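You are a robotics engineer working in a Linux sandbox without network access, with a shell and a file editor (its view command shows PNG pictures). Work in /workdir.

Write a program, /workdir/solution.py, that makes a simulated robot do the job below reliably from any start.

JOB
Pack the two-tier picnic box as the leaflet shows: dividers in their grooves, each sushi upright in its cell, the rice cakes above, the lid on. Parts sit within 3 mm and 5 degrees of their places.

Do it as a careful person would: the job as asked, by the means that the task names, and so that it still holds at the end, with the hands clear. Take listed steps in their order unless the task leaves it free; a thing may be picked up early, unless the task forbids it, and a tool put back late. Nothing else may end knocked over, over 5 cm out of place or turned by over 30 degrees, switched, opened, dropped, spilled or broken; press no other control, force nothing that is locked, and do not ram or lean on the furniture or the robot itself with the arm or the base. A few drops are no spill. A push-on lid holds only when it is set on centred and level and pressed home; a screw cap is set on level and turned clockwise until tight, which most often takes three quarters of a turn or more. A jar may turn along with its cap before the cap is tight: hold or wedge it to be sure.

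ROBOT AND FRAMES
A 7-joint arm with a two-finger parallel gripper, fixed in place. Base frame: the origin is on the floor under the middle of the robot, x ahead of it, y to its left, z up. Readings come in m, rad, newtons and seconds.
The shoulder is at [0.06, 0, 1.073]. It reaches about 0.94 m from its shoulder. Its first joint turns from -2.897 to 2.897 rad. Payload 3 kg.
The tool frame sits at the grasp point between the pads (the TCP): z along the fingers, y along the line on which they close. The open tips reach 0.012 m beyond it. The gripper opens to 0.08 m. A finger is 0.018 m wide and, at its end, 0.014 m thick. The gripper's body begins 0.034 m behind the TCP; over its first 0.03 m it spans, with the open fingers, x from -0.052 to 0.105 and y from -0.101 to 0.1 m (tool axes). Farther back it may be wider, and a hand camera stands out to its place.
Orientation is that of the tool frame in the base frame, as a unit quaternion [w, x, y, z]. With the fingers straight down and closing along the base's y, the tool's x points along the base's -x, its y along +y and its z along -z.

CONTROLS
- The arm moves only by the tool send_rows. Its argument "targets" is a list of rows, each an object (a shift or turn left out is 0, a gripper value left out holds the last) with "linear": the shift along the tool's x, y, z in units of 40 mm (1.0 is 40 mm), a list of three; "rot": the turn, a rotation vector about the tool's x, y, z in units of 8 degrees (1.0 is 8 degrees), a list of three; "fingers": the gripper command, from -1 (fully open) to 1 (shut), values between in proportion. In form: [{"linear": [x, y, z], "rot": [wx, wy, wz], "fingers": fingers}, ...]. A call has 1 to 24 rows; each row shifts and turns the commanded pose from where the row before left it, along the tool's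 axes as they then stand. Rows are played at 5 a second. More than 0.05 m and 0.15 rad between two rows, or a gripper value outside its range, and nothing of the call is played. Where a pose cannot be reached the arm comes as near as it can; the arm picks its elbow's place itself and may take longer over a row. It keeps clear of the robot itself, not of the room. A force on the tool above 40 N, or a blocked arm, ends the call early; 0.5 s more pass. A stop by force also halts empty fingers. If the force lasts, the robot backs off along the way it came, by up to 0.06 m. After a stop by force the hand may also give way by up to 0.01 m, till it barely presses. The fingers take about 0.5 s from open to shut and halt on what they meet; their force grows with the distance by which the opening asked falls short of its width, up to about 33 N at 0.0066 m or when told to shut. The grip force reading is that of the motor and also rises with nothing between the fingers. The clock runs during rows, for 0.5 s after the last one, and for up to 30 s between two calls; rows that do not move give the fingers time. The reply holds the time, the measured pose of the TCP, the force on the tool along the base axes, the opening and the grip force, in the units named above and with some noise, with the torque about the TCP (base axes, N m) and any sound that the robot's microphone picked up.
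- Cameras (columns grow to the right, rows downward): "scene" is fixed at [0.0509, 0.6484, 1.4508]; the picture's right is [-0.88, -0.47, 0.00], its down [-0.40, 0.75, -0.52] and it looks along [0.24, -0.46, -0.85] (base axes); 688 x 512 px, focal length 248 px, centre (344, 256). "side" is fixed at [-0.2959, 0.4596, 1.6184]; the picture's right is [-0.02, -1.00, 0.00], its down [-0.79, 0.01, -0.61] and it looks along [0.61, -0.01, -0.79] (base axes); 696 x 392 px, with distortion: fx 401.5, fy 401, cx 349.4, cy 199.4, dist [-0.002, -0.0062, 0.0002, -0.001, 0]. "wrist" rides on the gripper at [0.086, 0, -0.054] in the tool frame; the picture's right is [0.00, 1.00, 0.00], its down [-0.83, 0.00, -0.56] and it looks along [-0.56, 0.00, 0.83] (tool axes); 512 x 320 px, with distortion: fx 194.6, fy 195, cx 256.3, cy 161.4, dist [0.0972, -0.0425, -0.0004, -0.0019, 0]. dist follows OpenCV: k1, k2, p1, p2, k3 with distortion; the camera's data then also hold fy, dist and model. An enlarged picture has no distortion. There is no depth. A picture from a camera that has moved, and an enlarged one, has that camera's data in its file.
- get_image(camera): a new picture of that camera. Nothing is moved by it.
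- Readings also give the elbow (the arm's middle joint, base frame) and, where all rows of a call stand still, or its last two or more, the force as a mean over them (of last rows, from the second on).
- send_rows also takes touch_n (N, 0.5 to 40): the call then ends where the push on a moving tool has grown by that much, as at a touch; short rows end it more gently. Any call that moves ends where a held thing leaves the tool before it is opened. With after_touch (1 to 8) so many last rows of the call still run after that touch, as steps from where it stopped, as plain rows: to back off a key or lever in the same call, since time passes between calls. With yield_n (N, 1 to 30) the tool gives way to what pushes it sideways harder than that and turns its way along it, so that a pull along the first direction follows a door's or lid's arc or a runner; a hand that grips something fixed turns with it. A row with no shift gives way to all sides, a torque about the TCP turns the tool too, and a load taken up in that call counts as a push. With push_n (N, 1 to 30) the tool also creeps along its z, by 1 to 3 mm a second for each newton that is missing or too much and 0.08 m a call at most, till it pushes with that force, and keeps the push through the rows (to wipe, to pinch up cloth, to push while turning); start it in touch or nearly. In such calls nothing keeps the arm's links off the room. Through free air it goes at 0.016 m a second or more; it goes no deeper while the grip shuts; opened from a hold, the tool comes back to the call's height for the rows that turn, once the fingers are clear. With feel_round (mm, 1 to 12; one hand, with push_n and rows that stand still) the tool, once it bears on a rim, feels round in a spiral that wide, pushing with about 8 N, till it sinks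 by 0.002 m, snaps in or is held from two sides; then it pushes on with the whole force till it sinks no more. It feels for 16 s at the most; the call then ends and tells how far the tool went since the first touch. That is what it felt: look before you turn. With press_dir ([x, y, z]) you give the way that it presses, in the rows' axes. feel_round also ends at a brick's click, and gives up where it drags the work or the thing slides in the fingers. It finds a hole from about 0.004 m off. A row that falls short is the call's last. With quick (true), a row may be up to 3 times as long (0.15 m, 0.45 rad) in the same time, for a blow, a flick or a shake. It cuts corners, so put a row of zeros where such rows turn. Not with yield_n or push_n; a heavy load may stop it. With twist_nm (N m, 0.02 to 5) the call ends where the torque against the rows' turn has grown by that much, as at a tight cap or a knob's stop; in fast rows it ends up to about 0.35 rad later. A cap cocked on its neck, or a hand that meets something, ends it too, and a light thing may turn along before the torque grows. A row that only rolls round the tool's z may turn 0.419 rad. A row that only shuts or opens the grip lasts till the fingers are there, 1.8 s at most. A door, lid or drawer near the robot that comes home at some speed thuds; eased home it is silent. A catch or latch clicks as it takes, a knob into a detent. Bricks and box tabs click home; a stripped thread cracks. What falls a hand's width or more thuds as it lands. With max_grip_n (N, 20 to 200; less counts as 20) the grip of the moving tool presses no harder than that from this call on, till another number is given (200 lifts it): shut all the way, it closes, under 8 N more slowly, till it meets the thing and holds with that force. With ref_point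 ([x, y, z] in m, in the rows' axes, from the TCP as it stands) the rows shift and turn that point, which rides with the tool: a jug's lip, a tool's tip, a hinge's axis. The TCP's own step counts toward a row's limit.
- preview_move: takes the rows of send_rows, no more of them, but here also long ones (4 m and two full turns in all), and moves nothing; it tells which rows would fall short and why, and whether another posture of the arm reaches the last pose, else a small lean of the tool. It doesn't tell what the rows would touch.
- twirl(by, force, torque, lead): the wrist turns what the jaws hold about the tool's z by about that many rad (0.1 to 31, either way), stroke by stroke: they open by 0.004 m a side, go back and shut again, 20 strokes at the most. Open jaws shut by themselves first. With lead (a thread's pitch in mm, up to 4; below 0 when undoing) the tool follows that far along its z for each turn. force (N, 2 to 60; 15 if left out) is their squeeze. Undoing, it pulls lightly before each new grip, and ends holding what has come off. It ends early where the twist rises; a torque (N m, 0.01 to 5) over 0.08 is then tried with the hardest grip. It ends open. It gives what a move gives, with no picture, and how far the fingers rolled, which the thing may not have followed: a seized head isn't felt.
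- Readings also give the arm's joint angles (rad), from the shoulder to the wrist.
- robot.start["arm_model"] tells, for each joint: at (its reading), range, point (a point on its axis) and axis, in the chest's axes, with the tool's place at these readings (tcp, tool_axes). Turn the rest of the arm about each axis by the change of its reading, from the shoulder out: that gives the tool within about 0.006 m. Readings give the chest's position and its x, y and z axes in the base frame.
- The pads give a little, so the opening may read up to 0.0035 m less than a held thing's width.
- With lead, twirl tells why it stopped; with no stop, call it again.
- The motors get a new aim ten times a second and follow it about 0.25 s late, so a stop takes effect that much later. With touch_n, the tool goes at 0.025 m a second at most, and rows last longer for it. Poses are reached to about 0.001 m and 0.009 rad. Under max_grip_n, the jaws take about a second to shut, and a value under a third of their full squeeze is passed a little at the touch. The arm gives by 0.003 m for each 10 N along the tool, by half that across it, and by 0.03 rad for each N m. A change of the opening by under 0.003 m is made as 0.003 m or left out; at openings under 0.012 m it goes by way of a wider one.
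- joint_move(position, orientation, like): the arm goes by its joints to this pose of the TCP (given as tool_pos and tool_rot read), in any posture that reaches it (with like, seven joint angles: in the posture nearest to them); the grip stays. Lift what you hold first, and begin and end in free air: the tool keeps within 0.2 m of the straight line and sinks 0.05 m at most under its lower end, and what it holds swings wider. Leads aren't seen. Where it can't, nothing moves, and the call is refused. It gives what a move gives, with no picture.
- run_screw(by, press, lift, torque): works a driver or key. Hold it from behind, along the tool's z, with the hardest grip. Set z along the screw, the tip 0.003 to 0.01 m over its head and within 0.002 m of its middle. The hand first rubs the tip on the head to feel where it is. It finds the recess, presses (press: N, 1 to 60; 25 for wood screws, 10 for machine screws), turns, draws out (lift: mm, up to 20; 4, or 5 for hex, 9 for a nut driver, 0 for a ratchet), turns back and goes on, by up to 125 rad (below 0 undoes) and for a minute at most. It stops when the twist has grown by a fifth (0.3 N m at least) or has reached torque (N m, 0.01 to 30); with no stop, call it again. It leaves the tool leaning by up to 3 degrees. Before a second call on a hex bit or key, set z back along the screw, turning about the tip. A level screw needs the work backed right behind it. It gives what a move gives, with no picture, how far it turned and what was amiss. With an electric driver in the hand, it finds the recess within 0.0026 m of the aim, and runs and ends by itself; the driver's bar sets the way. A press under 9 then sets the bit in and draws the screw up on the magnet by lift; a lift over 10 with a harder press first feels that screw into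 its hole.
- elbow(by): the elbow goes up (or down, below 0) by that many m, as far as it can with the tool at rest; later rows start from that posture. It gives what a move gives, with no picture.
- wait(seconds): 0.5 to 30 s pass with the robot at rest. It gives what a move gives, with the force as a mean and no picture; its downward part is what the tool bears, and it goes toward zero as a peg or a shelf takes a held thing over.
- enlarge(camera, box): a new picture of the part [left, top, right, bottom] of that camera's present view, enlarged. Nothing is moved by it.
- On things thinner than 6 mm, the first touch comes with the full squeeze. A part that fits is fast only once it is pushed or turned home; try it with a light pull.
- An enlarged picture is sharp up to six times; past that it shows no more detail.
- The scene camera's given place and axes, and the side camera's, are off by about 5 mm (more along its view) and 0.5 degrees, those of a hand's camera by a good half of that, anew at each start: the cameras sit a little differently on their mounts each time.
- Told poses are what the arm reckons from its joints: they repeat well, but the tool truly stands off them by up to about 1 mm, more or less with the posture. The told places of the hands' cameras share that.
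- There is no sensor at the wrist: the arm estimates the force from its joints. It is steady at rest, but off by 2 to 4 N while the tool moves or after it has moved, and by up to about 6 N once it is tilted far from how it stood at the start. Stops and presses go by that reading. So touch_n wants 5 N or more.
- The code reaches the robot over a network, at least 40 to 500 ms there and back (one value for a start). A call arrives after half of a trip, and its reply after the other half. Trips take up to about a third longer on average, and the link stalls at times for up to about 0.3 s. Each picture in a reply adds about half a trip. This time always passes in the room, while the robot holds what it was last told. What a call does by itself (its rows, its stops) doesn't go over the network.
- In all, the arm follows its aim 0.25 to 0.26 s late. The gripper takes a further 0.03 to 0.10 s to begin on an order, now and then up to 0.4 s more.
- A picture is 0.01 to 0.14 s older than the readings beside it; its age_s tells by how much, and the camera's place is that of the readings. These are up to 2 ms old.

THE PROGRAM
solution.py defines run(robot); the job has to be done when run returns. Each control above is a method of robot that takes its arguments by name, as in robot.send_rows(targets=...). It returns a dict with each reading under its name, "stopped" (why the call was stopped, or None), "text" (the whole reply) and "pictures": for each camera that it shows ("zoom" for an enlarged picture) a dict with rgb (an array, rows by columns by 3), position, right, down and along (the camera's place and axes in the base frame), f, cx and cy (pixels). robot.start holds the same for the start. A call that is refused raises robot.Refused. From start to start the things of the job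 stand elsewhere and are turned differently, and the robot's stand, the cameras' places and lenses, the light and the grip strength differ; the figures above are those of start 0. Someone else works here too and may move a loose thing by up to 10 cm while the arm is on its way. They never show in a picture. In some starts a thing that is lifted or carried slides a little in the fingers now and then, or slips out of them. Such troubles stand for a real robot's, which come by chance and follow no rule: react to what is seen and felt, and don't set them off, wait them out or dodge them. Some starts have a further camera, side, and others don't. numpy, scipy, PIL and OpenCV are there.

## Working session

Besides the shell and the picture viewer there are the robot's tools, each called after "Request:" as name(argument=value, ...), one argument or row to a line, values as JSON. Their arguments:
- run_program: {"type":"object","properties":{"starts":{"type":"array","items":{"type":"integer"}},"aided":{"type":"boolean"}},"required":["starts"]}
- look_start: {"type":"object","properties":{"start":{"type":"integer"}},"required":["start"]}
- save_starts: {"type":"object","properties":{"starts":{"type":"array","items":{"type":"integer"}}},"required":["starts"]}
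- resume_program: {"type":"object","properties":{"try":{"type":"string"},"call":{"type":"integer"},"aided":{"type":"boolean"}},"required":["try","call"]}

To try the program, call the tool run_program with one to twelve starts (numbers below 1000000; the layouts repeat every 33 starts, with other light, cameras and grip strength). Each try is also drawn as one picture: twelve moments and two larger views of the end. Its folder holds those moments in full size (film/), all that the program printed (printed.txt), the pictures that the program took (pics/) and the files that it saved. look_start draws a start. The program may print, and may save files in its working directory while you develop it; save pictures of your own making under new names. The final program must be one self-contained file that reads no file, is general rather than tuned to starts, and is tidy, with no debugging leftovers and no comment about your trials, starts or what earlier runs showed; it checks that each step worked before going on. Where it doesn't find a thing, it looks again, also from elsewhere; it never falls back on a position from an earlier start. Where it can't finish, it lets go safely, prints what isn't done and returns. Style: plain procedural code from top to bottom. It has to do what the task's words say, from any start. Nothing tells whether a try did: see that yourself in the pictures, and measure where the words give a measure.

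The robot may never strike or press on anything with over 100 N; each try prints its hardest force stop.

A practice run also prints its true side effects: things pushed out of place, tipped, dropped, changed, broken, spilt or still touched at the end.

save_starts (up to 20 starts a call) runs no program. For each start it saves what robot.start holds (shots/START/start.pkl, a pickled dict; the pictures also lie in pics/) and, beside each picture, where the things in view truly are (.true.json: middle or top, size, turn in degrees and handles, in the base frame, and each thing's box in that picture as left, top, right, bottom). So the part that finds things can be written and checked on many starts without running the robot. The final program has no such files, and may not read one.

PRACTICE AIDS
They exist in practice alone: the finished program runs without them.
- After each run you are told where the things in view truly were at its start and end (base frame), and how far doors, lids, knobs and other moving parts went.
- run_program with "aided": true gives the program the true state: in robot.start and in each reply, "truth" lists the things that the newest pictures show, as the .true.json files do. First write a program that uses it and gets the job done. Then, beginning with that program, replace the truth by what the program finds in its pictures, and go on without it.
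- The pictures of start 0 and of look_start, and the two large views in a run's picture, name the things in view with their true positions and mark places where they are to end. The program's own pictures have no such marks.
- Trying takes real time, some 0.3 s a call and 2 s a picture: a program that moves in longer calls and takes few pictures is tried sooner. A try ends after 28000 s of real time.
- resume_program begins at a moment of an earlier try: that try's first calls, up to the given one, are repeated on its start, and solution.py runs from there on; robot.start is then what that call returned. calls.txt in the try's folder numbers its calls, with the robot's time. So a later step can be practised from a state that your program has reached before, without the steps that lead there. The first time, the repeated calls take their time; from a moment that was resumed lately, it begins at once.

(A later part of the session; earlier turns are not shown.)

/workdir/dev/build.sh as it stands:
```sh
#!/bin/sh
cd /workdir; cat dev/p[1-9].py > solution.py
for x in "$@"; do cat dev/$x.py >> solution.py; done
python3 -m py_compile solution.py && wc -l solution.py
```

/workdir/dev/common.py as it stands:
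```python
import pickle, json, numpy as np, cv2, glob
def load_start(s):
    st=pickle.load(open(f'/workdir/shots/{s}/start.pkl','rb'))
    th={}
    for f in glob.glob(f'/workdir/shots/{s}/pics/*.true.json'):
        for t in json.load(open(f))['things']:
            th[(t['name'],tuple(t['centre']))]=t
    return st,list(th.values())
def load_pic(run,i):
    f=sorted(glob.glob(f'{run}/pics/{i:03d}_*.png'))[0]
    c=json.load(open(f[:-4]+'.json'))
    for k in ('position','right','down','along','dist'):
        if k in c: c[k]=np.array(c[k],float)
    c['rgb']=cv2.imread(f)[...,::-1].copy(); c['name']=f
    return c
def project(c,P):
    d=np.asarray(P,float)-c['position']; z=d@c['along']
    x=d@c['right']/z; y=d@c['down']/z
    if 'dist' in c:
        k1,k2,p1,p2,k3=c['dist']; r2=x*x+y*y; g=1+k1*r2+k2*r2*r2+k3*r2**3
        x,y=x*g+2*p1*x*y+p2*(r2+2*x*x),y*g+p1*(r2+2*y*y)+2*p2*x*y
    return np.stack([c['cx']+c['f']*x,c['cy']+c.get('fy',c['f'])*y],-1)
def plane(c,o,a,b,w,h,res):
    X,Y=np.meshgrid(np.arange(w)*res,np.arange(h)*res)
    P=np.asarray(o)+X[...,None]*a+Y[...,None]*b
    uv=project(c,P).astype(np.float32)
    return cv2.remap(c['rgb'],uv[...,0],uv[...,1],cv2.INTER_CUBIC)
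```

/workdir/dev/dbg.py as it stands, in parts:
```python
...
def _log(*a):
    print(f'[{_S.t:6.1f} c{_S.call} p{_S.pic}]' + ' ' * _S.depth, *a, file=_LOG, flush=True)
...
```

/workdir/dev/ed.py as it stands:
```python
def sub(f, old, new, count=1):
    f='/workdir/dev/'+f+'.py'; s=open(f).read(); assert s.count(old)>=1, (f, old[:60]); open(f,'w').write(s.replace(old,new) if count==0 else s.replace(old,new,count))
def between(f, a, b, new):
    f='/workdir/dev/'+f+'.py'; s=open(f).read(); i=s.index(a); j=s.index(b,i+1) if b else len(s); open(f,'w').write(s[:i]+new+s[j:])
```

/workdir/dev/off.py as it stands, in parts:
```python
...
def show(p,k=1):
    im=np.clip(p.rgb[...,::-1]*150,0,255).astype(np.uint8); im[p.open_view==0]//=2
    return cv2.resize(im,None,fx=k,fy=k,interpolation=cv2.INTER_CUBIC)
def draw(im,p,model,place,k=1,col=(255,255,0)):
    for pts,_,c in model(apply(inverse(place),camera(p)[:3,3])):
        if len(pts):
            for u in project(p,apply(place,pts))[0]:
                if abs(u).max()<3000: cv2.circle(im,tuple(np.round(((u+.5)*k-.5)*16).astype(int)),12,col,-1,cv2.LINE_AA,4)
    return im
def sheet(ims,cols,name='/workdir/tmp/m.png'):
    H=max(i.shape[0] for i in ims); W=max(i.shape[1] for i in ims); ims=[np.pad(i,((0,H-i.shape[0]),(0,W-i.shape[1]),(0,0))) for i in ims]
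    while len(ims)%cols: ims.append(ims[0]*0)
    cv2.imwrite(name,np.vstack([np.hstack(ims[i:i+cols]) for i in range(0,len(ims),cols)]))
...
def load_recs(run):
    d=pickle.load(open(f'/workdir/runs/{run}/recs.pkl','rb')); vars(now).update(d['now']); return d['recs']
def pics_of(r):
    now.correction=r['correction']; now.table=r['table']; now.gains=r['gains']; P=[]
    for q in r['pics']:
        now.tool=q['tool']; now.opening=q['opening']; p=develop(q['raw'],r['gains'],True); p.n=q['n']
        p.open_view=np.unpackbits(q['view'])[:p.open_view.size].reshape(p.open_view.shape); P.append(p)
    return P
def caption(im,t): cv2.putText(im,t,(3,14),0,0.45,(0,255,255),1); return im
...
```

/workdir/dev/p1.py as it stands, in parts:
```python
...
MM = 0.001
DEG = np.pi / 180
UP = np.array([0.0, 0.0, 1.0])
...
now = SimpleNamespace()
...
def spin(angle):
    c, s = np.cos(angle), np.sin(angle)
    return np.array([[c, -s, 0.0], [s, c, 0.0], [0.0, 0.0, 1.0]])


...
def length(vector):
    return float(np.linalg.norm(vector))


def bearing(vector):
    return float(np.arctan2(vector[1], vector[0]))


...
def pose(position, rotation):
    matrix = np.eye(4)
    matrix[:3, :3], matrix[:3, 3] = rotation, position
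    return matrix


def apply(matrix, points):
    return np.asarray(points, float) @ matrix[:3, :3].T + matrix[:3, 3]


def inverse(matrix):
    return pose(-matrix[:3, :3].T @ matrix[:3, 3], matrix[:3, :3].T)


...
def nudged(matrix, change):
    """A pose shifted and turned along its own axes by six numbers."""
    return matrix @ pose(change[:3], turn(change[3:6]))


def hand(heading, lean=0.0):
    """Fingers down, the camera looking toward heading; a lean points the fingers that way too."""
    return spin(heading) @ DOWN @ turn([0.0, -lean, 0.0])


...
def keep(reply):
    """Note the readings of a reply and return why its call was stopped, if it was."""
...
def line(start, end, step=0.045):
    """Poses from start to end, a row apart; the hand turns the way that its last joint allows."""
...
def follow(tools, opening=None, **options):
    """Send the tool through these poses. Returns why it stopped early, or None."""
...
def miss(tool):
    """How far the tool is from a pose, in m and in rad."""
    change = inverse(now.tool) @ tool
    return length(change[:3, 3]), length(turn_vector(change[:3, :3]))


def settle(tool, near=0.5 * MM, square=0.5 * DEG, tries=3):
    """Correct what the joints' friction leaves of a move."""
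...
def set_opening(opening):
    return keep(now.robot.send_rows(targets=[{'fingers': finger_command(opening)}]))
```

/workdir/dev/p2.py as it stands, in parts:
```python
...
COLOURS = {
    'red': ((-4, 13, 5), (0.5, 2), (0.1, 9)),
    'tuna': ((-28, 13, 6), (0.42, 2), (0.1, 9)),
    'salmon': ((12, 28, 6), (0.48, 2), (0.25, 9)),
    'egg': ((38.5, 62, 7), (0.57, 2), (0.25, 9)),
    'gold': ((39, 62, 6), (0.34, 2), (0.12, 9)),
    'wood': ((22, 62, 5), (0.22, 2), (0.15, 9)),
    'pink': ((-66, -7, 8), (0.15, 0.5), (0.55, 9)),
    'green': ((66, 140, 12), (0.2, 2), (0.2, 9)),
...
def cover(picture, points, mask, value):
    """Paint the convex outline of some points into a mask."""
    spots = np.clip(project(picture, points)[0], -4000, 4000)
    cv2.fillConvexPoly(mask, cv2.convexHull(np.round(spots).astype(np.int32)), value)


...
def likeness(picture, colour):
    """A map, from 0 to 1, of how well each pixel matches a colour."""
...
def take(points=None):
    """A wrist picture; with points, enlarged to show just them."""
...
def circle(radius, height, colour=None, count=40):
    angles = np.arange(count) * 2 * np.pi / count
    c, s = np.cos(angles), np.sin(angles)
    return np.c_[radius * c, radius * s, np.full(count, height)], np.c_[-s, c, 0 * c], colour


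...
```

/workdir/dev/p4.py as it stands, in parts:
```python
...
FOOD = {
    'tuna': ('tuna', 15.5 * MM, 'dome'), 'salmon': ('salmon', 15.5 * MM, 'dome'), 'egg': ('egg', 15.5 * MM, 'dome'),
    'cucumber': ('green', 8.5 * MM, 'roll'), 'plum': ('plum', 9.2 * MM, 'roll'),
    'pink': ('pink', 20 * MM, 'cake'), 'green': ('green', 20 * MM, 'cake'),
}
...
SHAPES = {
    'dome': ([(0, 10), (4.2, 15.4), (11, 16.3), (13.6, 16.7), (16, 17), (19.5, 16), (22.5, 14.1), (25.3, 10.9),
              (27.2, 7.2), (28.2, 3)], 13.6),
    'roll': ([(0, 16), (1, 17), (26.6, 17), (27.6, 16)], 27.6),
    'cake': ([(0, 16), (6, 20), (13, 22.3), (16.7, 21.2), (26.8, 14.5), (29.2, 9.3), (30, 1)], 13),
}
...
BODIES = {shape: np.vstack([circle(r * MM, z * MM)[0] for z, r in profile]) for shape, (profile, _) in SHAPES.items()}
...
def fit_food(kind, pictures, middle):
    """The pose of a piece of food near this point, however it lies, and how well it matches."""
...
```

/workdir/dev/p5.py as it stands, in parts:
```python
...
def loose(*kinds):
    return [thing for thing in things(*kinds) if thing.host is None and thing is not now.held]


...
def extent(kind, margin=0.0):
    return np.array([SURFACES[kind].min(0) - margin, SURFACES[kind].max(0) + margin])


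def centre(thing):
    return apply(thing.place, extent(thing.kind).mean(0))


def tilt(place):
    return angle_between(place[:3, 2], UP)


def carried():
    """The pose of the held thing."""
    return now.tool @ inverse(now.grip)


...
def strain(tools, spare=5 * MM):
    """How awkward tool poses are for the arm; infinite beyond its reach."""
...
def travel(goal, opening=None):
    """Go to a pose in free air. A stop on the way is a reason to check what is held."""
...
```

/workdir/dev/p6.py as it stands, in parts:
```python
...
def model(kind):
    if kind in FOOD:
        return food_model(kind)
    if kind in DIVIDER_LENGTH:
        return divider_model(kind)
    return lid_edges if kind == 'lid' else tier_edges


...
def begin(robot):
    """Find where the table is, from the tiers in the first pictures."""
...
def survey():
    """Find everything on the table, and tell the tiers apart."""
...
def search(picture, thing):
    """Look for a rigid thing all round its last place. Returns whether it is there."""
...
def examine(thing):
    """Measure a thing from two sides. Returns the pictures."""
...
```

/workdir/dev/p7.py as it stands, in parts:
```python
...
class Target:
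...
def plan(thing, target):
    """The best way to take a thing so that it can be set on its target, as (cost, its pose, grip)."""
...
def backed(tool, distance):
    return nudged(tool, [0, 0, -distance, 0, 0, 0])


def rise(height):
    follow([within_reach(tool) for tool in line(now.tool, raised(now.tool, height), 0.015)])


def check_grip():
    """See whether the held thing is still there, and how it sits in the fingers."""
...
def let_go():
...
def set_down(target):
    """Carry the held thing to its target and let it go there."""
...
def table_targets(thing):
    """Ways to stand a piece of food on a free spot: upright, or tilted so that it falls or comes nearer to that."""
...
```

View /workdir/tmp/m1.png

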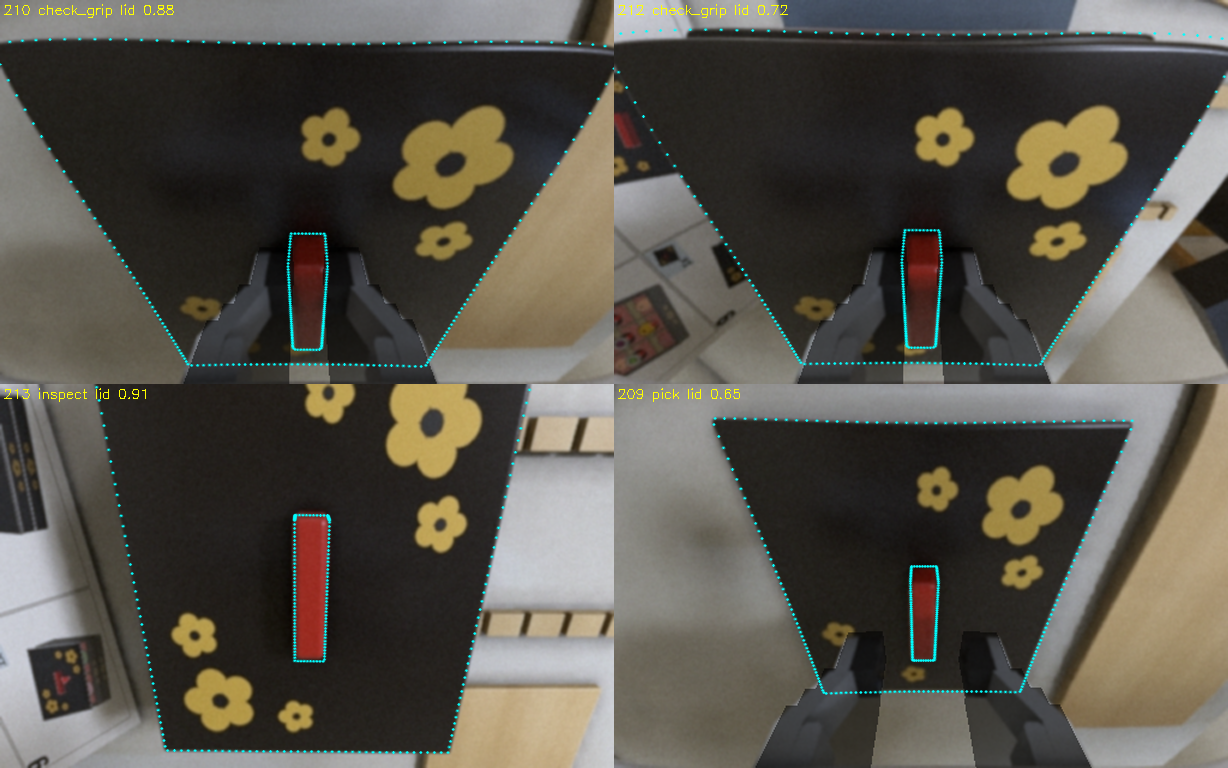

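View /workdir/tmp/m.png

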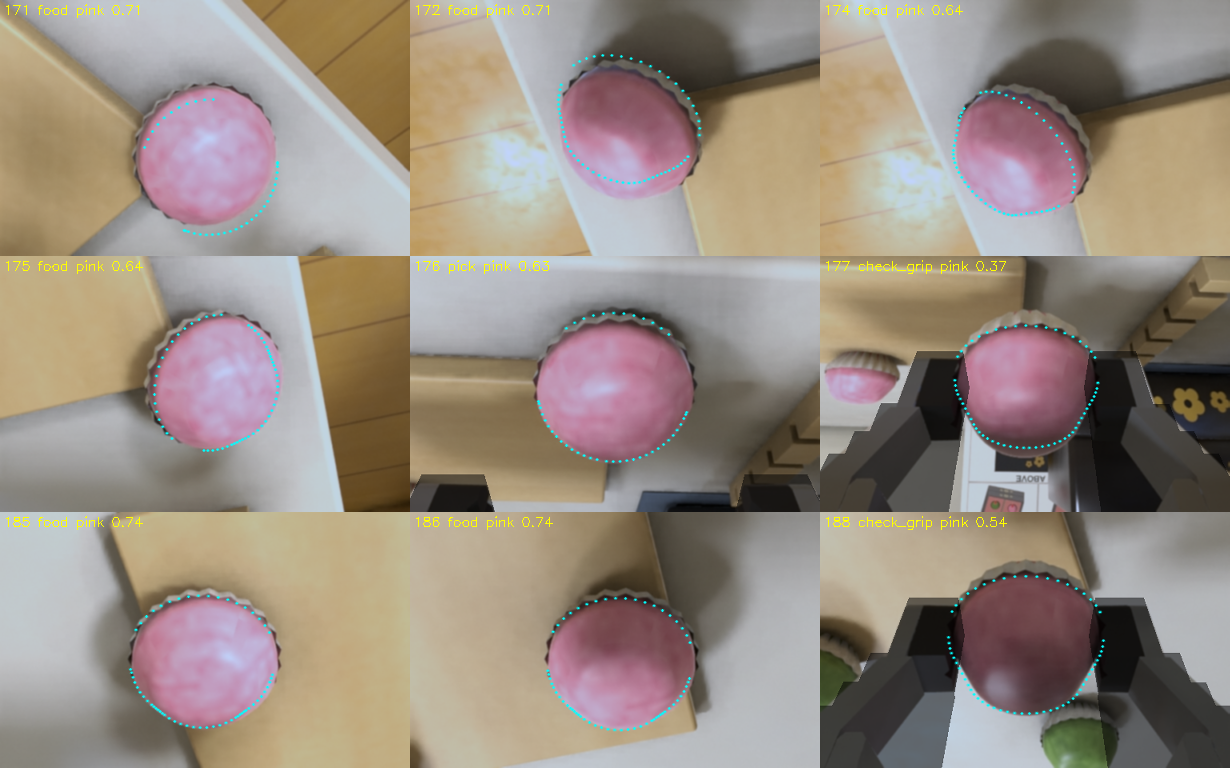

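```bash
cd /workdir && cat > tmp/t33.py <<'EOF'
import sys; sys.path.insert(0,'/workdir/dev')
from off import *
import glob, collections
M=collections.defaultdict(list); H=collections.defaultdict(list)
for f in sorted(glob.glob('runs/0[12]*/recs.pkl')):
    run=f.split('/')[1]
    if int(run[:3])<15: continue
    try: R=load_recs(run)
    except Exception as e: continue
    seen=collections.Counter()
    for r in R:
        if r['tag']=='food':
            k=r['kind']; M[k].append(r['share']); seen[k]+=1
            if seen[k]<=2 and r['share']>0.6:
                for p in pics_of(r):
                    m=np.zeros_like(p.open_view); sh=FOOD[k][2]; b=BODIES[sh]; w=SHAPES[sh][1]*MM
                    cover(p,apply(r['place'],circle(FOOD[k][1]*.8,w)[0] if sh=='roll' else b[b[:,2]>w+2*MM]*[.85,.85,.97]),m,1)
                    v=p.hsv[(m&p.open_view)>0].copy()
                    if len(v)>50: v[:,0]=(v[:,0]+120)%360-120; H[k].append(np.r_[np.percentile(v,4,0),np.percentile(v,96,0),(likeness(p,FOOD[k][0])[(m&p.open_view)>0]).mean()])
np.set_printoptions(precision=2)
for k in M:
    h=np.array(H[k]); print(k,len(M[k]),np.percentile(M[k],[0,10,50,90]),'\n   lo',np.percentile(h[:,:3],10,0),'hi',np.percentile(h[:,3:6],90,0),'cover',np.percentile(h[:,6],[0,10,50]),COLOURS[FOOD[k][0]])
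EOF
python3 tmp/t33.py
```

```text
tuna 29 [0.82 0.85 0.95 0.96] 
   lo [-15.39   0.11   0.43] hi [20.7   0.75  1.37] cover [0.89 0.9  0.91] ((-28, 13, 6), (0.42, 2), (0.1, 9))
salmon 38 [0.42 0.83 0.93 0.97] 
   lo [14.16  0.39  0.6 ] hi [65.3   0.78  1.42] cover [0.56 0.89 0.92] ((12, 28, 6), (0.48, 2), (0.25, 9))
egg 20 [0.81 0.82 0.94 0.98] 
   lo [9.67 0.46 0.7 ] hi [52.    0.83  1.49] cover [0.82 0.85 0.91] ((38.5, 62, 7), (0.57, 2), (0.25, 9))
plum 13 [0.14 0.75 0.82 0.88] 
   lo [-57.05   0.15   0.52] hi [-12.23   0.54   0.94] cover [0.8  0.88 0.92] ((-80, -20, 10), (0.24, 2), (0.15, 1.2))
cucumber 22 [0.78 0.82 0.94 0.97] 
   lo [84.27  0.24  0.64] hi [107.22   0.56   1.24] cover [0.82 0.98 1.  ] ((66, 140, 12), (0.2, 2), (0.2, 9))
pink 18 [0.64 0.7  0.84 0.95] 
   lo [-100.67    0.16    0.77] hi [-4.62  0.4   1.69] cover [0.43 0.7  0.97] ((-66, -7, 8), (0.15, 0.5), (0.55, 9))
green 16 [0.89 0.91 0.96 1.  ] 
   lo [82.41  0.19  0.48] hi [111.87   0.5    1.24] cover [0.93 0.95 0.99] ((66, 140, 12), (0.2, 2), (0.2, 9))
```

```bash
cd /workdir && cat > tmp/t34.py <<'EOF'
import sys; sys.path.insert(0,'/workdir/dev')
from off import *
import glob, collections
np.set_printoptions(precision=1)
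ims=[]; old=COLOURS['pink']; new=((-112,-1,8),(0.13,0.56),(0.25,9))
for f in sorted(glob.glob('runs/0[12]*/recs.pkl')):
    run=f.split('/')[1]
    if int(run[:3])<15: continue
    R=load_recs(run); n=0
    for r in R:
        if r['kind']=='pink' and r['tag']=='food':
            COLOURS['pink']=new; P=pics_of(r); pl,m=fit_food('pink',P,r['start'][:3,3])
            print(run,P[0].n,f"{r['share']:.2f} t{tilt(r['place'])/DEG:.0f} z{r['place'][2,3]*1e3:.0f} -> {m:.2f} t{tilt(pl)/DEG:.0f} z{pl[2,3]*1e3:.0f}")
            if m<0.88:
                for p in P:
                    im=show(p,.5); im[...,1]=np.where(cv2.resize(likeness(p,'pink'),None,fx=.5,fy=.5)>.5,0,im[...,1]); ims.append(caption(draw(im,p,model('pink'),pl,.5),f'{run} {p.n}'))
sheet(ims,4)
EOF
python3 tmp/t34.py
```

```text
017_start16 32 1.00 t0 z740 -> 1.00 t0 z740
017_start16 61 0.91 t0 z749 -> 0.99 t0 z750
017_start2 21 0.97 t0 z739 -> 0.95 t4 z739
017_start2 29 0.83 t0 z749 -> 0.92 t0 z749
017_start42 37 0.92 t0 z749 -> 0.96 t0 z749
017_start42 45 0.94 t0 z749 -> 0.97 t0 z749
017_start46 50 0.90 t0 z749 -> 0.97 t0 z749
017_start46 58 0.95 t0 z749 -> 1.01 t0 z749
020_start6 155 0.68 t25 z746 -> 0.90 t25 z746
020_start6 164 0.77 t20 z747 -> 0.94 t0 z749
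020_start6 169 0.80 t0 z749 -> 0.98 t0 z749
020_start8 165 0.84 t25 z745 -> 0.89 t26 z746
020_start8 174 0.75 t6 z749 -> 0.90 t0 z749
022_start13 168 0.78 t0 z749 -> 0.95 t0 z749
022_start13 179 0.89 t0 z750 -> 0.95 t0 z750
022_start8 171 0.71 t25 z745 -> 0.85 t25 z746
022_start8 174 0.64 t40 z748 -> 0.85 t27 z747
022_start8 185 0.74 t0 z749 -> 0.89 t5 z749
```

View /workdir/tmp/m.png

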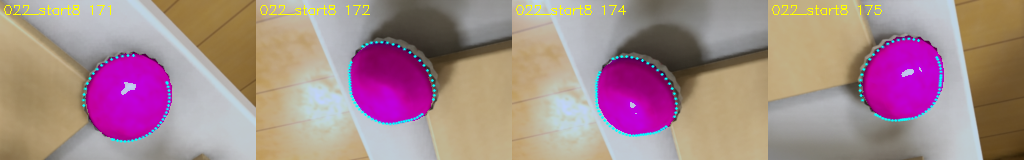

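```bash
cd /workdir
python3 - <<'EOF'
import sys; sys.path.insert(0,'/workdir/dev')
from ed import *
sub('p2',"'pink': ((-66, -7, 8), (0.15, 0.5), (0.55, 9)),","'pink': ((-112, -1, 8), (0.13, 0.56), (0.25, 9)),")
EOF
cat > dev/x9.py <<'EOF'

def _tz(th):
    take(); T = [t for t in _S.truth if th.kind in t['name']]
    if not T: return ''
    c = apply(carried(), extent(th.kind).mean(0)); t = min(T, key=lambda t: length(np.array(t['centre']) - c))
    return np.round((np.array(t['centre']) - c) * 1e3 @ now.tool[:3, :3], 1), t['tilt']
def _exp(robot):
    begin(robot); survey(); rng = np.random.default_rng(1)
    for th in sorted(loose(*FOOD), key=lambda t: abs(length((centre(t) - now.shoulder)[:2]) - 0.55))[:10]:
      for rep, less in enumerate([0, 1, 2]):
        try:
            pics = examine(th)
            tg = Target(None, pose(th.place[:3, 3], np.eye(3))) if tilt(th.place) < 0.1 else next(table_targets(th))
            cost, place, grip = plan(th, tg)
            if grip is None: break
            tool = place @ grip.tool; off = rng.normal(0, 0.7, 2) * MM; tool = nudged(tool, [*off, 0, 0, 0, 0])
            travel(backed(tool, 0.03), grip.hold - less * MM); settle(backed(tool, 0.026)); keep(robot.wait(seconds=0.5)); f0 = now.force; o0 = now.opening
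            st = follow(line(now.tool, tool, 0.004), touch_n=10); keep(robot.wait(seconds=0.5)); f1 = now.force - f0; m = miss(tool)[0]; o1, s1 = now.opening, now.squeeze
            now.held, now.grip, now.release = th, inverse(place) @ now.tool, grip.release; now.grip[1, 3] = 0
            rise(0.035); keep(robot.wait(seconds=0.5))
            _log('EXP', th.kind, f't{tilt(place)/DEG:.0f} ask {grip.hold*1e3-less:.1f} off {off*1e3} F{f1} {"STOP" if st else ""} miss {m*1e3:.1f} open {o0*1e3:.1f} {o1*1e3:.1f} {now.opening*1e3:.1f} sq {s1:.1f} {now.squeeze:.1f}', *_tz(th))
            check_grip(); _log('EXP    grip', f"{_S.recs[-1]['share']:.2f}", np.round((inverse(_S.recs[-1]['start']) @ _S.recs[-1]['place'])[:3, 3] * 1e3, 1))
            set_down(tg)
        except Trouble as e:
            _log('EXP trouble', e)
            if now.held: let_go()
            break
_run = _exp
EOF
dev/build.sh dbg x9
```

```text
1921 solution.py
```

Request:
run_program(
  starts=[8,37],
  aided=true,
)

```text
start 8: the program ran to its end; ended at 151 s after 90 calls; force stops 0; side effects: none; picture: runs/023_start8/film.png
truly, at the start (base frame, m): lower tier middle [0.689, 0.407, 0.767], turned -45.0 degrees; upper tier middle [0.908, 0.241, 0.765], turned 147.0 degrees; picnic box lid middle [0.569, 0.59, 0.754], turned 48.0 degrees; long notched divider middle [0.604, 0.321, 0.756], turned -45.0 degrees; long notched divider middle [0.584, 0.301, 0.756], turned -45.0 degrees; short notched divider middle [0.564, 0.281, 0.756], turned -45.0 degrees; short notched divider middle [0.544, 0.262, 0.756], turned -45.0 degrees; plain divider middle [0.525, 0.242, 0.756], turned -45.0 degrees; salmon sushi middle [0.514, 0.751, 0.754], turned 93.0 degrees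; salmon sushi middle [0.386, 0.557, 0.764], turned -159.0 degrees; tuna sushi middle [0.215, 0.583, 0.754], turned 6.0 degrees; tuna sushi middle [0.482, 0.377, 0.764], turned 49.0 degrees; egg sushi middle [0.514, 0.424, 0.764], turned -165.0 degrees; egg sushi middle [0.413, 0.414, 0.764], turned 25.0 degrees; cucumber roll middle [0.399, 0.327, 0.753], turned 61.0 degrees; cucumber roll middle [0.302, 0.571, 0.763], turned -76.0 degrees
truly, at the end (base frame, m): lower tier middle [0.689, 0.407, 0.767], turned -45.0 degrees; upper tier middle [0.908, 0.241, 0.765], turned 147.0 degrees; picnic box lid middle [0.569, 0.59, 0.754], turned 48.0 degrees; long notched divider middle [0.604, 0.321, 0.756], turned -45.0 degrees; long notched divider middle [0.584, 0.301, 0.756], turned -45.0 degrees; short notched divider middle [0.564, 0.281, 0.756], turned -45.0 degrees; short notched divider middle [0.544, 0.262, 0.756], turned -45.0 degrees; plain divider middle [0.525, 0.242, 0.756], turned -45.0 degrees; salmon sushi middle [0.514, 0.751, 0.754], turned 93.0 degrees; salmon sushi middle [0.386, 0.557, 0.764], turned -159.0 degrees; tuna sushi middle [0.215, 0.583, 0.754], turned 6.0 degrees; tuna sushi middle [0.482, 0.377, 0.764], turned 49.0 degrees; egg sushi middle [0.514, 0.424, 0.764], turned -165.0 degrees; egg sushi middle [0.412, 0.412, 0.764], turned 21.0 degrees; cucumber roll middle [0.399, 0.327, 0.753], turned 61.0 degrees; cucumber roll middle [0.302, 0.571, 0.763], turned -76.0 degrees
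                                  ^^^^^^^^^^^
AttributeError: 'types.SimpleNamespace' object has no attribute 'outline'

start 37: the program ran to its end; ended at 314 s after 188 calls; force stops 0; side effects: none; picture: runs/023_start37/film.png
truly, at the start (base frame, m): lower tier middle [0.537, 0.396, 0.767], turned 111.0 degrees; upper tier middle [0.712, 0.209, 0.765], turned 133.0 degrees; picnic box lid middle [0.381, 0.572, 0.754], turned -144.0 degrees; long notched divider middle [0.427, 0.286, 0.756], turned -45.0 degrees; long notched divider middle [0.407, 0.266, 0.756], turned -45.0 degrees; short notched divider middle [0.388, 0.246, 0.756], turned -45.0 degrees; short notched divider middle [0.368, 0.226, 0.756], turned -45.0 degrees; plain divider middle [0.348, 0.206, 0.756], turned -45.0 degrees; salmon sushi middle [0.038, 0.601, 0.754], turned -16.0 degrees; salmon sushi middle [0.195, 0.403, 0.764], turned -112.0 degrees; tuna sushi middle [0.151, 0.37, 0.754], turned 127.0 degrees; tuna sushi middle [0.114, 0.677, 0.754], turned -51.0 degrees; egg sushi middle [0.309, 0.361, 0.764], turned 26.0 degrees; egg sushi middle [0.254, 0.649, 0.754], turned 83.0 degrees; cucumber roll middle [0.206, 0.304, 0.753], turned 156.0 degrees; cucumber roll middle [0.137, 0.445, 0.763], turned 63.0 degrees
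truly, at the end (base frame, m): lower tier middle [0.537, 0.396, 0.767], turned 111.0 degrees; upper tier middle [0.712, 0.209, 0.765], turned 133.0 degrees; picnic box lid middle [0.381, 0.572, 0.754], turned -144.0 degrees; long notched divider middle [0.427, 0.286, 0.756], turned -45.0 degrees; long notched divider middle [0.407, 0.266, 0.756], turned -45.0 degrees; short notched divider middle [0.388, 0.246, 0.756], turned -45.0 degrees; short notched divider middle [0.368, 0.226, 0.756], turned -45.0 degrees; plain divider middle [0.348, 0.206, 0.756], turned -45.0 degrees; salmon sushi middle [0.041, 0.602, 0.754], turned -21.0 degrees; salmon sushi middle [0.195, 0.403, 0.764], turned -112.0 degrees; tuna sushi middle [0.151, 0.37, 0.754], turned 127.0 degrees; tuna sushi middle [0.114, 0.677, 0.754], turned -51.0 degrees; egg sushi middle [0.309, 0.361, 0.764], turned 26.0 degrees; egg sushi middle [0.254, 0.649, 0.754], turned 83.0 degrees; cucumber roll middle [0.206, 0.304, 0.753], turned 156.0 degrees; cucumber roll middle [0.137, 0.446, 0.763], turned 63.0 degrees
                                  ^^^^^^^^^^^
AttributeError: 'types.SimpleNamespace' object has no attribute 'outline'
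```

```bash
cd /workdir && grep -h "EXP\|STOP" runs/023_start*/log.txt | cut -c17-190
```

```text
 STOP send_rows 9 {'touch_n': 10} stopped in row 8: the force on the tool changed by as much as was asked; the commanded pose now lies on the ro F [-1.6 -2.2  5.7]
 EXP green t0 ask 39.5 off [0.2 0.6] F[-0.3 -1.1  3. ] STOP miss 12.2 open 40.2 39.4 39.0 sq 1.0 0.0
 EXP trouble the green piece is not in the fingers
 EXP trouble the green piece is not where it was
 EXP salmon t0 ask 31.0 off [ 0.2 -0.9] F[-0.3  0.6  2.7]  miss 1.1 open 30.8 31.2 31.2 sq 0.8 1.1 [-2.   0.5 -0.9] 0
 EXP    grip 0.88 [-0.3 -0.2  0.3]
] STOP send_rows 9 {'touch_n': 10} stopped in row 8: the force on the tool changed by as much as was asked; the commanded pose now lies on the ro F [-0.2 -0.2 -0.6]
] EXP salmon t0 ask 30.0 off [0.6 0.3] F[-0.5  1.2  0.8] STOP miss 9.5 open 30.0 30.0 30.0 sq 0.2 0.0 [ 0.2 -1.1 35.4] 0
] EXP trouble the salmon piece is not in the fingers
] STOP send_rows 9 {'touch_n': 10} stopped in row 8: the force on the tool changed by as much as was asked; the commanded pose now lies on the ro F [-0.6 -0.1  0.9]
] EXP pink t0 ask 39.5 off [-0.4  0.4] F[-0.2  0.9 -0.2] STOP miss 11.4 open 40.2 40.2 40.2 sq 1.1 0.9
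] EXP    grip 0.75 [-0.1 -0.1  3.5]
] STOP send_rows 9 {'touch_n': 10} stopped in row 8: the force on the tool changed by as much as was asked; the commanded pose now lies on the ro F [-2.7 -0.3  7.6]
] EXP pink t0 ask 38.5 off [0.3 0.2] F[-0.1 -0.6 -0.7] STOP miss 13.1 open 38.6 37.1 39.4 sq 1.6 0.0
] EXP trouble the pink piece is not in the fingers
] EXP plum t0 ask 31.0 off [0.  0.4] F[ 0.   0.2 -0.3]  miss 0.7 open 31.6 32.0 31.2 sq 2.7 0.8
] EXP    grip 0.74 [ 1.3 -0.1 -0.1]
] STOP send_rows 9 {'touch_n': 10} stopped in row 8: the force on the tool changed by as much as was asked; the commanded pose now lies on the ro F [-1.4 -0.9  2.3]
] EXP plum t0 ask 30.0 off [-0.5 -0.1] F[-0.1 -1.3  3.1] STOP miss 9.6 open 30.0 30.0 30.0 sq 0.1 0.1
] EXP trouble the plum piece is not in the fingers
 EXP egg t0 ask 31.0 off [0.2 0.6] F[-1.2  0.   2.3]  miss 0.3 open 30.6 31.1 31.1 sq 1.3 1.0 [ 1.  -2.1  0.5] 0
 EXP    grip 0.77 [0.4 0.  1.2]
 STOP send_rows 9 {'touch_n': 10} stopped in row 9: the force on the tool changed by as much as was asked; the commanded pose now lies on the ro F [1.7 1.7 2.4]
 EXP egg t0 ask 30.0 off [ 0.2 -0.9] F[0.1 1.7 2.9] STOP miss 8.3 open 29.4 30.1 29.4 sq 2.0 0.1 [-0.8  0.4 33.7] 0
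 EXP trouble the egg piece is not in the fingers
```

```bash
cd /workdir && cat > tmp/t35.py <<'EOF'
import re,glob,collections,numpy as np
import matplotlib; matplotlib.use('Agg')
EOF
python3 tmp/t35.py 2>&1 | tail -1; python3 - <<'EOF'
import re,glob,collections,numpy as np
D=collections.defaultdict(list)
for f in sorted(glob.glob('/workdir/runs/02[02]*/log.txt')):
    v=[]
    for l in open(f):
        m=re.search(r'close_softly -> (\S+) (\S+)',l)
        if m: v=[(float(m[1]),float(m[2]))]
        m=re.search(r'pick -> opening (\S+) squeeze (\S+)',l)
        if m: v.append((float(m[1]),float(m[2])))
        m=re.search(r'let_go (\w+) .* open (\S+) sq (\S+)',l)
        if m and m[1] in 'tuna salmon egg plum cucumber pink green'.split():
            v.append((float(m[2]),float(m[3]))); D[m[1]].append(tuple(np.mean(v,0))+(f.split('/')[3][1:].replace('_start',':'),))
for k,v in D.items(): print(k,' '.join(f'{a:.1f}/{b:.1f}'+(f'({c})' if k in('pink','green') else '') for a,b,c in sorted(v)))
EOF
grep -h "EXP.*\(pink\|green\)" runs/017*/log.txt | cut -c17-150 | head -50
```

```text
ModuleNotFoundError: No module named 'matplotlib'
tuna 30.4/1.5 30.5/1.4 31.1/1.0 31.1/1.3 31.1/1.4 31.1/1.4 31.2/1.3 31.3/0.8 31.3/1.2 31.3/1.4
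salmon 30.1/1.8 30.1/1.8 30.4/1.8 30.4/2.0 30.6/1.7 31.1/0.2 31.1/1.2 31.1/1.6 31.2/1.2 31.3/0.9 31.3/1.2 31.3/1.2
plum 31.1/1.1 31.2/1.1 31.3/1.2 31.3/1.5
cucumber 30.1/1.8 30.1/1.9 30.4/1.5 30.9/1.4 31.1/1.3 31.1/1.3 31.3/0.8 31.3/1.1
egg 29.9/1.8 30.1/1.7 30.6/1.5 31.2/1.1 31.3/0.8 31.3/1.1 31.3/1.4 31.3/1.4
pink 38.4/2.2(20:8) 38.6/2.4(22:8) 39.5/1.6(20:8) 39.5/0.3(22:8) 39.7/1.7(20:6) 39.7/1.7(20:6) 39.8/0.5(22:13) 39.8/1.2(22:13)
green 37.3/4.1(22:13) 39.2/0.3(20:8) 39.3/0.8(22:8) 39.6/0.1(22:13) 39.6/0.4(22:8) 39.6/0.7(20:8) 39.7/1.5(20:6) 39.7/1.6(20:6)
```

```bash
cd /workdir && cat > dev/x10.py <<'EOF'

def _read(n=3):
    v = []
    for _ in range(n): keep(now.robot.wait(seconds=0.5)); v.append((now.opening * 1e3, now.squeeze))
    return np.mean(v, 0)
def _exp(robot):
    begin(robot); survey(); now.outline = [centre(t)[:2] for t in now.things]; mode = int(abs(robot.start['tool_pos'][0]) * 1e4) % 2
    order = lambda t: abs(length((centre(t) - now.shoulder)[:2]) - 0.55)
    for th in sorted(loose('pink', 'green'), key=order) + sorted(loose('tuna', 'salmon', 'cucumber'), key=order)[:3]:
        try:
            pics = examine(th)
            if tilt(th.place) > 0.1: continue
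            tg = Target(None, pose(th.place[:3, 3], np.eye(3))); cost, place, grip = plan(th, tg)
            if grip is None: continue
            if th.kind == 'green':
                top = th.place[:3, 3] + 30 * MM * UP; R = hand(bearing(top - now.shoulder)); T = lambda d, x=0: pose(top + (12 - d) * MM * UP + R[:, 0] * x * MM, R)
                if not np.isfinite(strain(T(0))): continue
                travel(T(-20), 0); settle(T(-4)); keep(robot.wait(seconds=1)); f0 = now.force; out = []
                for d in (0, 2, 3, 4, 4.6):
                    follow(line(now.tool, T(d), 0.002)); settle(T(d), 0.3 * MM); keep(robot.wait(seconds=1)); out.append(f'{d}:{(now.force - f0)[2]:.1f}')
                for x in (4, 0, -4, 0):
                    follow(line(now.tool, T(4.6, x), 0.001)); keep(robot.wait(seconds=1)); out.append(f'x{x}:{now.force - f0}')
                _log('EXP press', th.kind, *out); rise(0.04); continue
            tool = place @ grip.tool; travel(backed(tool, 0.03), grip.wide); follow(line(now.tool, tool, 0.005)); settle(tool); out = []; first = None
            for i in range(30):
                set_opening(grip.hold); o, s = _read(2); out.append(f'{o:.1f}/{s:.1f}'); w = o + s / 0.8
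                first = first or w
                set_opening(grip.wide)
                if i > 1 and w < first - 1.2: break
            _log('EXP', th.kind, *out)
            for a in (0, 90):
                t2 = nudged(tool, [0, 0, 0, 0, 0, 0]) if a == 0 else min([pose(place[:3, 3], spin(s * a * DEG)) @ pose(-place[:3, 3], np.eye(3)) @ tool for s in (1, -1)], key=strain)
                follow(line(now.tool, backed(now.tool, 0.03), 0.01)); travel(backed(t2, 0.03)); follow(line(now.tool, t2, 0.005), touch_n=10); out = []
                for i in range(2):
                    set_opening(grip.hold); o, s = _read(3); out.append(f'{o:.1f}/{s:.1f}'); set_opening(grip.wide)
                _log('EXP    turned', a, *out)
            rise(0.05)
        except Trouble as e:
            _log('EXP trouble', e)
_run = _exp
EOF
dev/build.sh dbg x10
```

```text
1933 solution.py
```

Request:
run_program(
  starts=[8,37,13],
  aided=true,
)

```text
start 8: the program ran to its end; ended at 787 s after 565 calls; force stops 0; side effects: pb cucumber1 broken; picture: runs/024_start8/film.png
truly, at the start (base frame, m): lower tier middle [0.689, 0.407, 0.767], turned -45.0 degrees; upper tier middle [0.908, 0.241, 0.765], turned 147.0 degrees; picnic box lid middle [0.569, 0.59, 0.754], turned 48.0 degrees; long notched divider middle [0.604, 0.321, 0.756], turned -45.0 degrees; long notched divider middle [0.584, 0.301, 0.756], turned -45.0 degrees; short notched divider middle [0.564, 0.281, 0.756], turned -45.0 degrees; short notched divider middle [0.544, 0.262, 0.756], turned -45.0 degrees; plain divider middle [0.525, 0.242, 0.756], turned -45.0 degrees; salmon sushi middle [0.514, 0.751, 0.754], turned 93.0 degrees; salmon sushi middle [0.386, 0.557, 0.764],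 turned -159.0 degrees; tuna sushi middle [0.215, 0.583, 0.754], turned 6.0 degrees; tuna sushi middle [0.482, 0.377, 0.764], turned 49.0 degrees; egg sushi middle [0.514, 0.424, 0.764], turned -165.0 degrees; egg sushi middle [0.413, 0.414, 0.764], turned 25.0 degrees; cucumber roll middle [0.399, 0.327, 0.753], turned 61.0 degrees; cucumber roll middle [0.302, 0.571, 0.763], turned -76.0 degrees
truly, at the end (base frame, m): lower tier middle [0.689, 0.407, 0.767], turned -45.0 degrees; upper tier middle [0.908, 0.241, 0.765], turned 147.0 degrees; picnic box lid middle [0.569, 0.59, 0.754], turned 48.0 degrees; long notched divider middle [0.604, 0.321, 0.756], turned -45.0 degrees; long notched divider middle [0.584, 0.301, 0.756], turned -45.0 degrees; short notched divider middle [0.564, 0.281, 0.756], turned -45.0 degrees; short notched divider middle [0.544, 0.262, 0.756], turned -45.0 degrees; plain divider middle [0.525, 0.242, 0.756], turned -45.0 degrees; salmon sushi middle [0.514, 0.751, 0.754], turned 93.0 degrees; salmon sushi middle [0.386, 0.557, 0.764], turned -159.0 degrees; tuna sushi middle [0.216, 0.582, 0.754], turned 3.0 degrees; tuna sushi middle [0.482, 0.376, 0.764], turned 53.0 degrees; egg sushi middle [0.514, 0.424, 0.764], turned -165.0 degrees; egg sushi middle [0.413, 0.414, 0.764], turned 25.0 degrees; cucumber roll middle [0.399, 0.327, 0.753], turned 61.0 degrees; cucumber roll middle [0.301, 0.57, 0.763], turned -75.0 degrees

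start 37: the program ran to its end; ended at 706 s after 462 calls; force stops 0; side effects: none; picture: runs/024_start37/film.png
truly, at the start (base frame, m): lower tier middle [0.537, 0.396, 0.767], turned 111.0 degrees; upper tier middle [0.712, 0.209, 0.765], turned 133.0 degrees; picnic box lid middle [0.381, 0.572, 0.754], turned -144.0 degrees; long notched divider middle [0.427, 0.286, 0.756], turned -45.0 degrees; long notched divider middle [0.407, 0.266, 0.756], turned -45.0 degrees; short notched divider middle [0.388, 0.246, 0.756], turned -45.0 degrees; short notched divider middle [0.368, 0.226, 0.756], turned -45.0 degrees; plain divider middle [0.348, 0.206, 0.756], turned -45.0 degrees; salmon sushi middle [0.038, 0.601, 0.754], turned -16.0 degrees; salmon sushi middle [0.195, 0.403, 0.764], turned -112.0 degrees; tuna sushi middle [0.151, 0.37, 0.754], turned 127.0 degrees; tuna sushi middle [0.114, 0.677, 0.754], turned -51.0 degrees; egg sushi middle [0.309, 0.361, 0.764], turned 26.0 degrees; egg sushi middle [0.254, 0.649, 0.754], turned 83.0 degrees; cucumber roll middle [0.206, 0.304, 0.753], turned 156.0 degrees; cucumber roll middle [0.137, 0.445, 0.763], turned 63.0 degrees
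truly, at the end (base frame, m): lower tier middle [0.537, 0.396, 0.767], turned 111.0 degrees; upper tier middle [0.712, 0.209, 0.765], turned 133.0 degrees; picnic box lid middle [0.381, 0.572, 0.754], turned -144.0 degrees; long notched divider middle [0.427, 0.286, 0.756], turned -45.0 degrees; long notched divider middle [0.407, 0.266, 0.756], turned -45.0 degrees; short notched divider middle [0.388, 0.246, 0.756], turned -45.0 degrees; short notched divider middle [0.368, 0.226, 0.756], turned -45.0 degrees; plain divider middle [0.348, 0.206, 0.756], turned -45.0 degrees; salmon sushi middle [0.04, 0.601, 0.754], turned -16.0 degrees; salmon sushi middle [0.196, 0.402, 0.764], turned -111.0 degrees; tuna sushi middle [0.151, 0.37, 0.754], turned 127.0 degrees; tuna sushi middle [0.114, 0.677, 0.754], turned -51.0 degrees; egg sushi middle [0.309, 0.361, 0.764], turned 26.0 degrees; egg sushi middle [0.254, 0.649, 0.754], turned 83.0 degrees; cucumber roll middle [0.206, 0.304, 0.753], turned 156.0 degrees; cucumber roll middle [0.137, 0.445, 0.763], turned 63.0 degrees

start 13: the program ran to its end; ended at 959 s after 780 calls; force stops 0; side effects: none; picture: runs/024_start13/film.png
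truly, at the start (base frame, m): lower tier middle [0.619, 0.336, 0.767], turned -45.0 degrees; upper tier middle [0.821, 0.166, 0.765], turned -44.0 degrees; picnic box lid middle [0.453, 0.523, 0.754], turned -47.0 degrees; long notched divider middle [0.533, 0.25, 0.756], turned -45.0 degrees; long notched divider middle [0.513, 0.23, 0.756], turned -45.0 degrees; short notched divider middle [0.494, 0.211, 0.756], turned -45.0 degrees; short notched divider middle [0.474, 0.191, 0.756], turned -45.0 degrees; plain divider middle [0.454, 0.171, 0.756], turned -45.0 degrees; salmon sushi middle [0.234, 0.638, 0.754], turned 150.0 degrees; salmon sushi middle [0.388, 0.397, 0.764], turned -165.0 degrees; tuna sushi middle [0.238, 0.37, 0.754], turned -125.0 degrees; tuna sushi middle [0.36, 0.326, 0.764], turned -88.0 degrees; egg sushi middle [0.41, 0.716, 0.754], turned -7.0 degrees; egg sushi middle [0.173, 0.584, 0.754], turned -149.0 degrees; cucumber roll middle [0.294, 0.502, 0.763], turned 65.0 degrees; cucumber roll middle [0.349, 0.238, 0.753], turned 178.0 degrees
truly, at the end (base frame, m): lower tier middle [0.619, 0.336, 0.767], turned -45.0 degrees; upper tier middle [0.821, 0.166, 0.765], turned -44.0 degrees; picnic box lid middle [0.453, 0.523, 0.754], turned -47.0 degrees; long notched divider middle [0.533, 0.25, 0.756], turned -45.0 degrees; long notched divider middle [0.513, 0.23, 0.756], turned -45.0 degrees; short notched divider middle [0.494, 0.211, 0.756], turned -45.0 degrees; short notched divider middle [0.474, 0.191, 0.756], turned -45.0 degrees; plain divider middle [0.452, 0.175, 0.761], turned -47.0 degrees; salmon sushi middle [0.233, 0.639, 0.754], turned 147.0 degrees; salmon sushi middle [0.388, 0.397, 0.764], turned -164.0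 degrees; tuna sushi middle [0.238, 0.37, 0.754], turned -125.0 degrees; tuna sushi middle [0.36, 0.326, 0.764], turned -88.0 degrees; egg sushi middle [0.41, 0.716, 0.754], turned -7.0 degrees; egg sushi middle [0.173, 0.584, 0.754], turned -149.0 degrees; cucumber roll middle [0.295, 0.502, 0.763], turned 71.0 degrees; cucumber roll middle [0.349, 0.238, 0.753], turned 178.0 degrees
```

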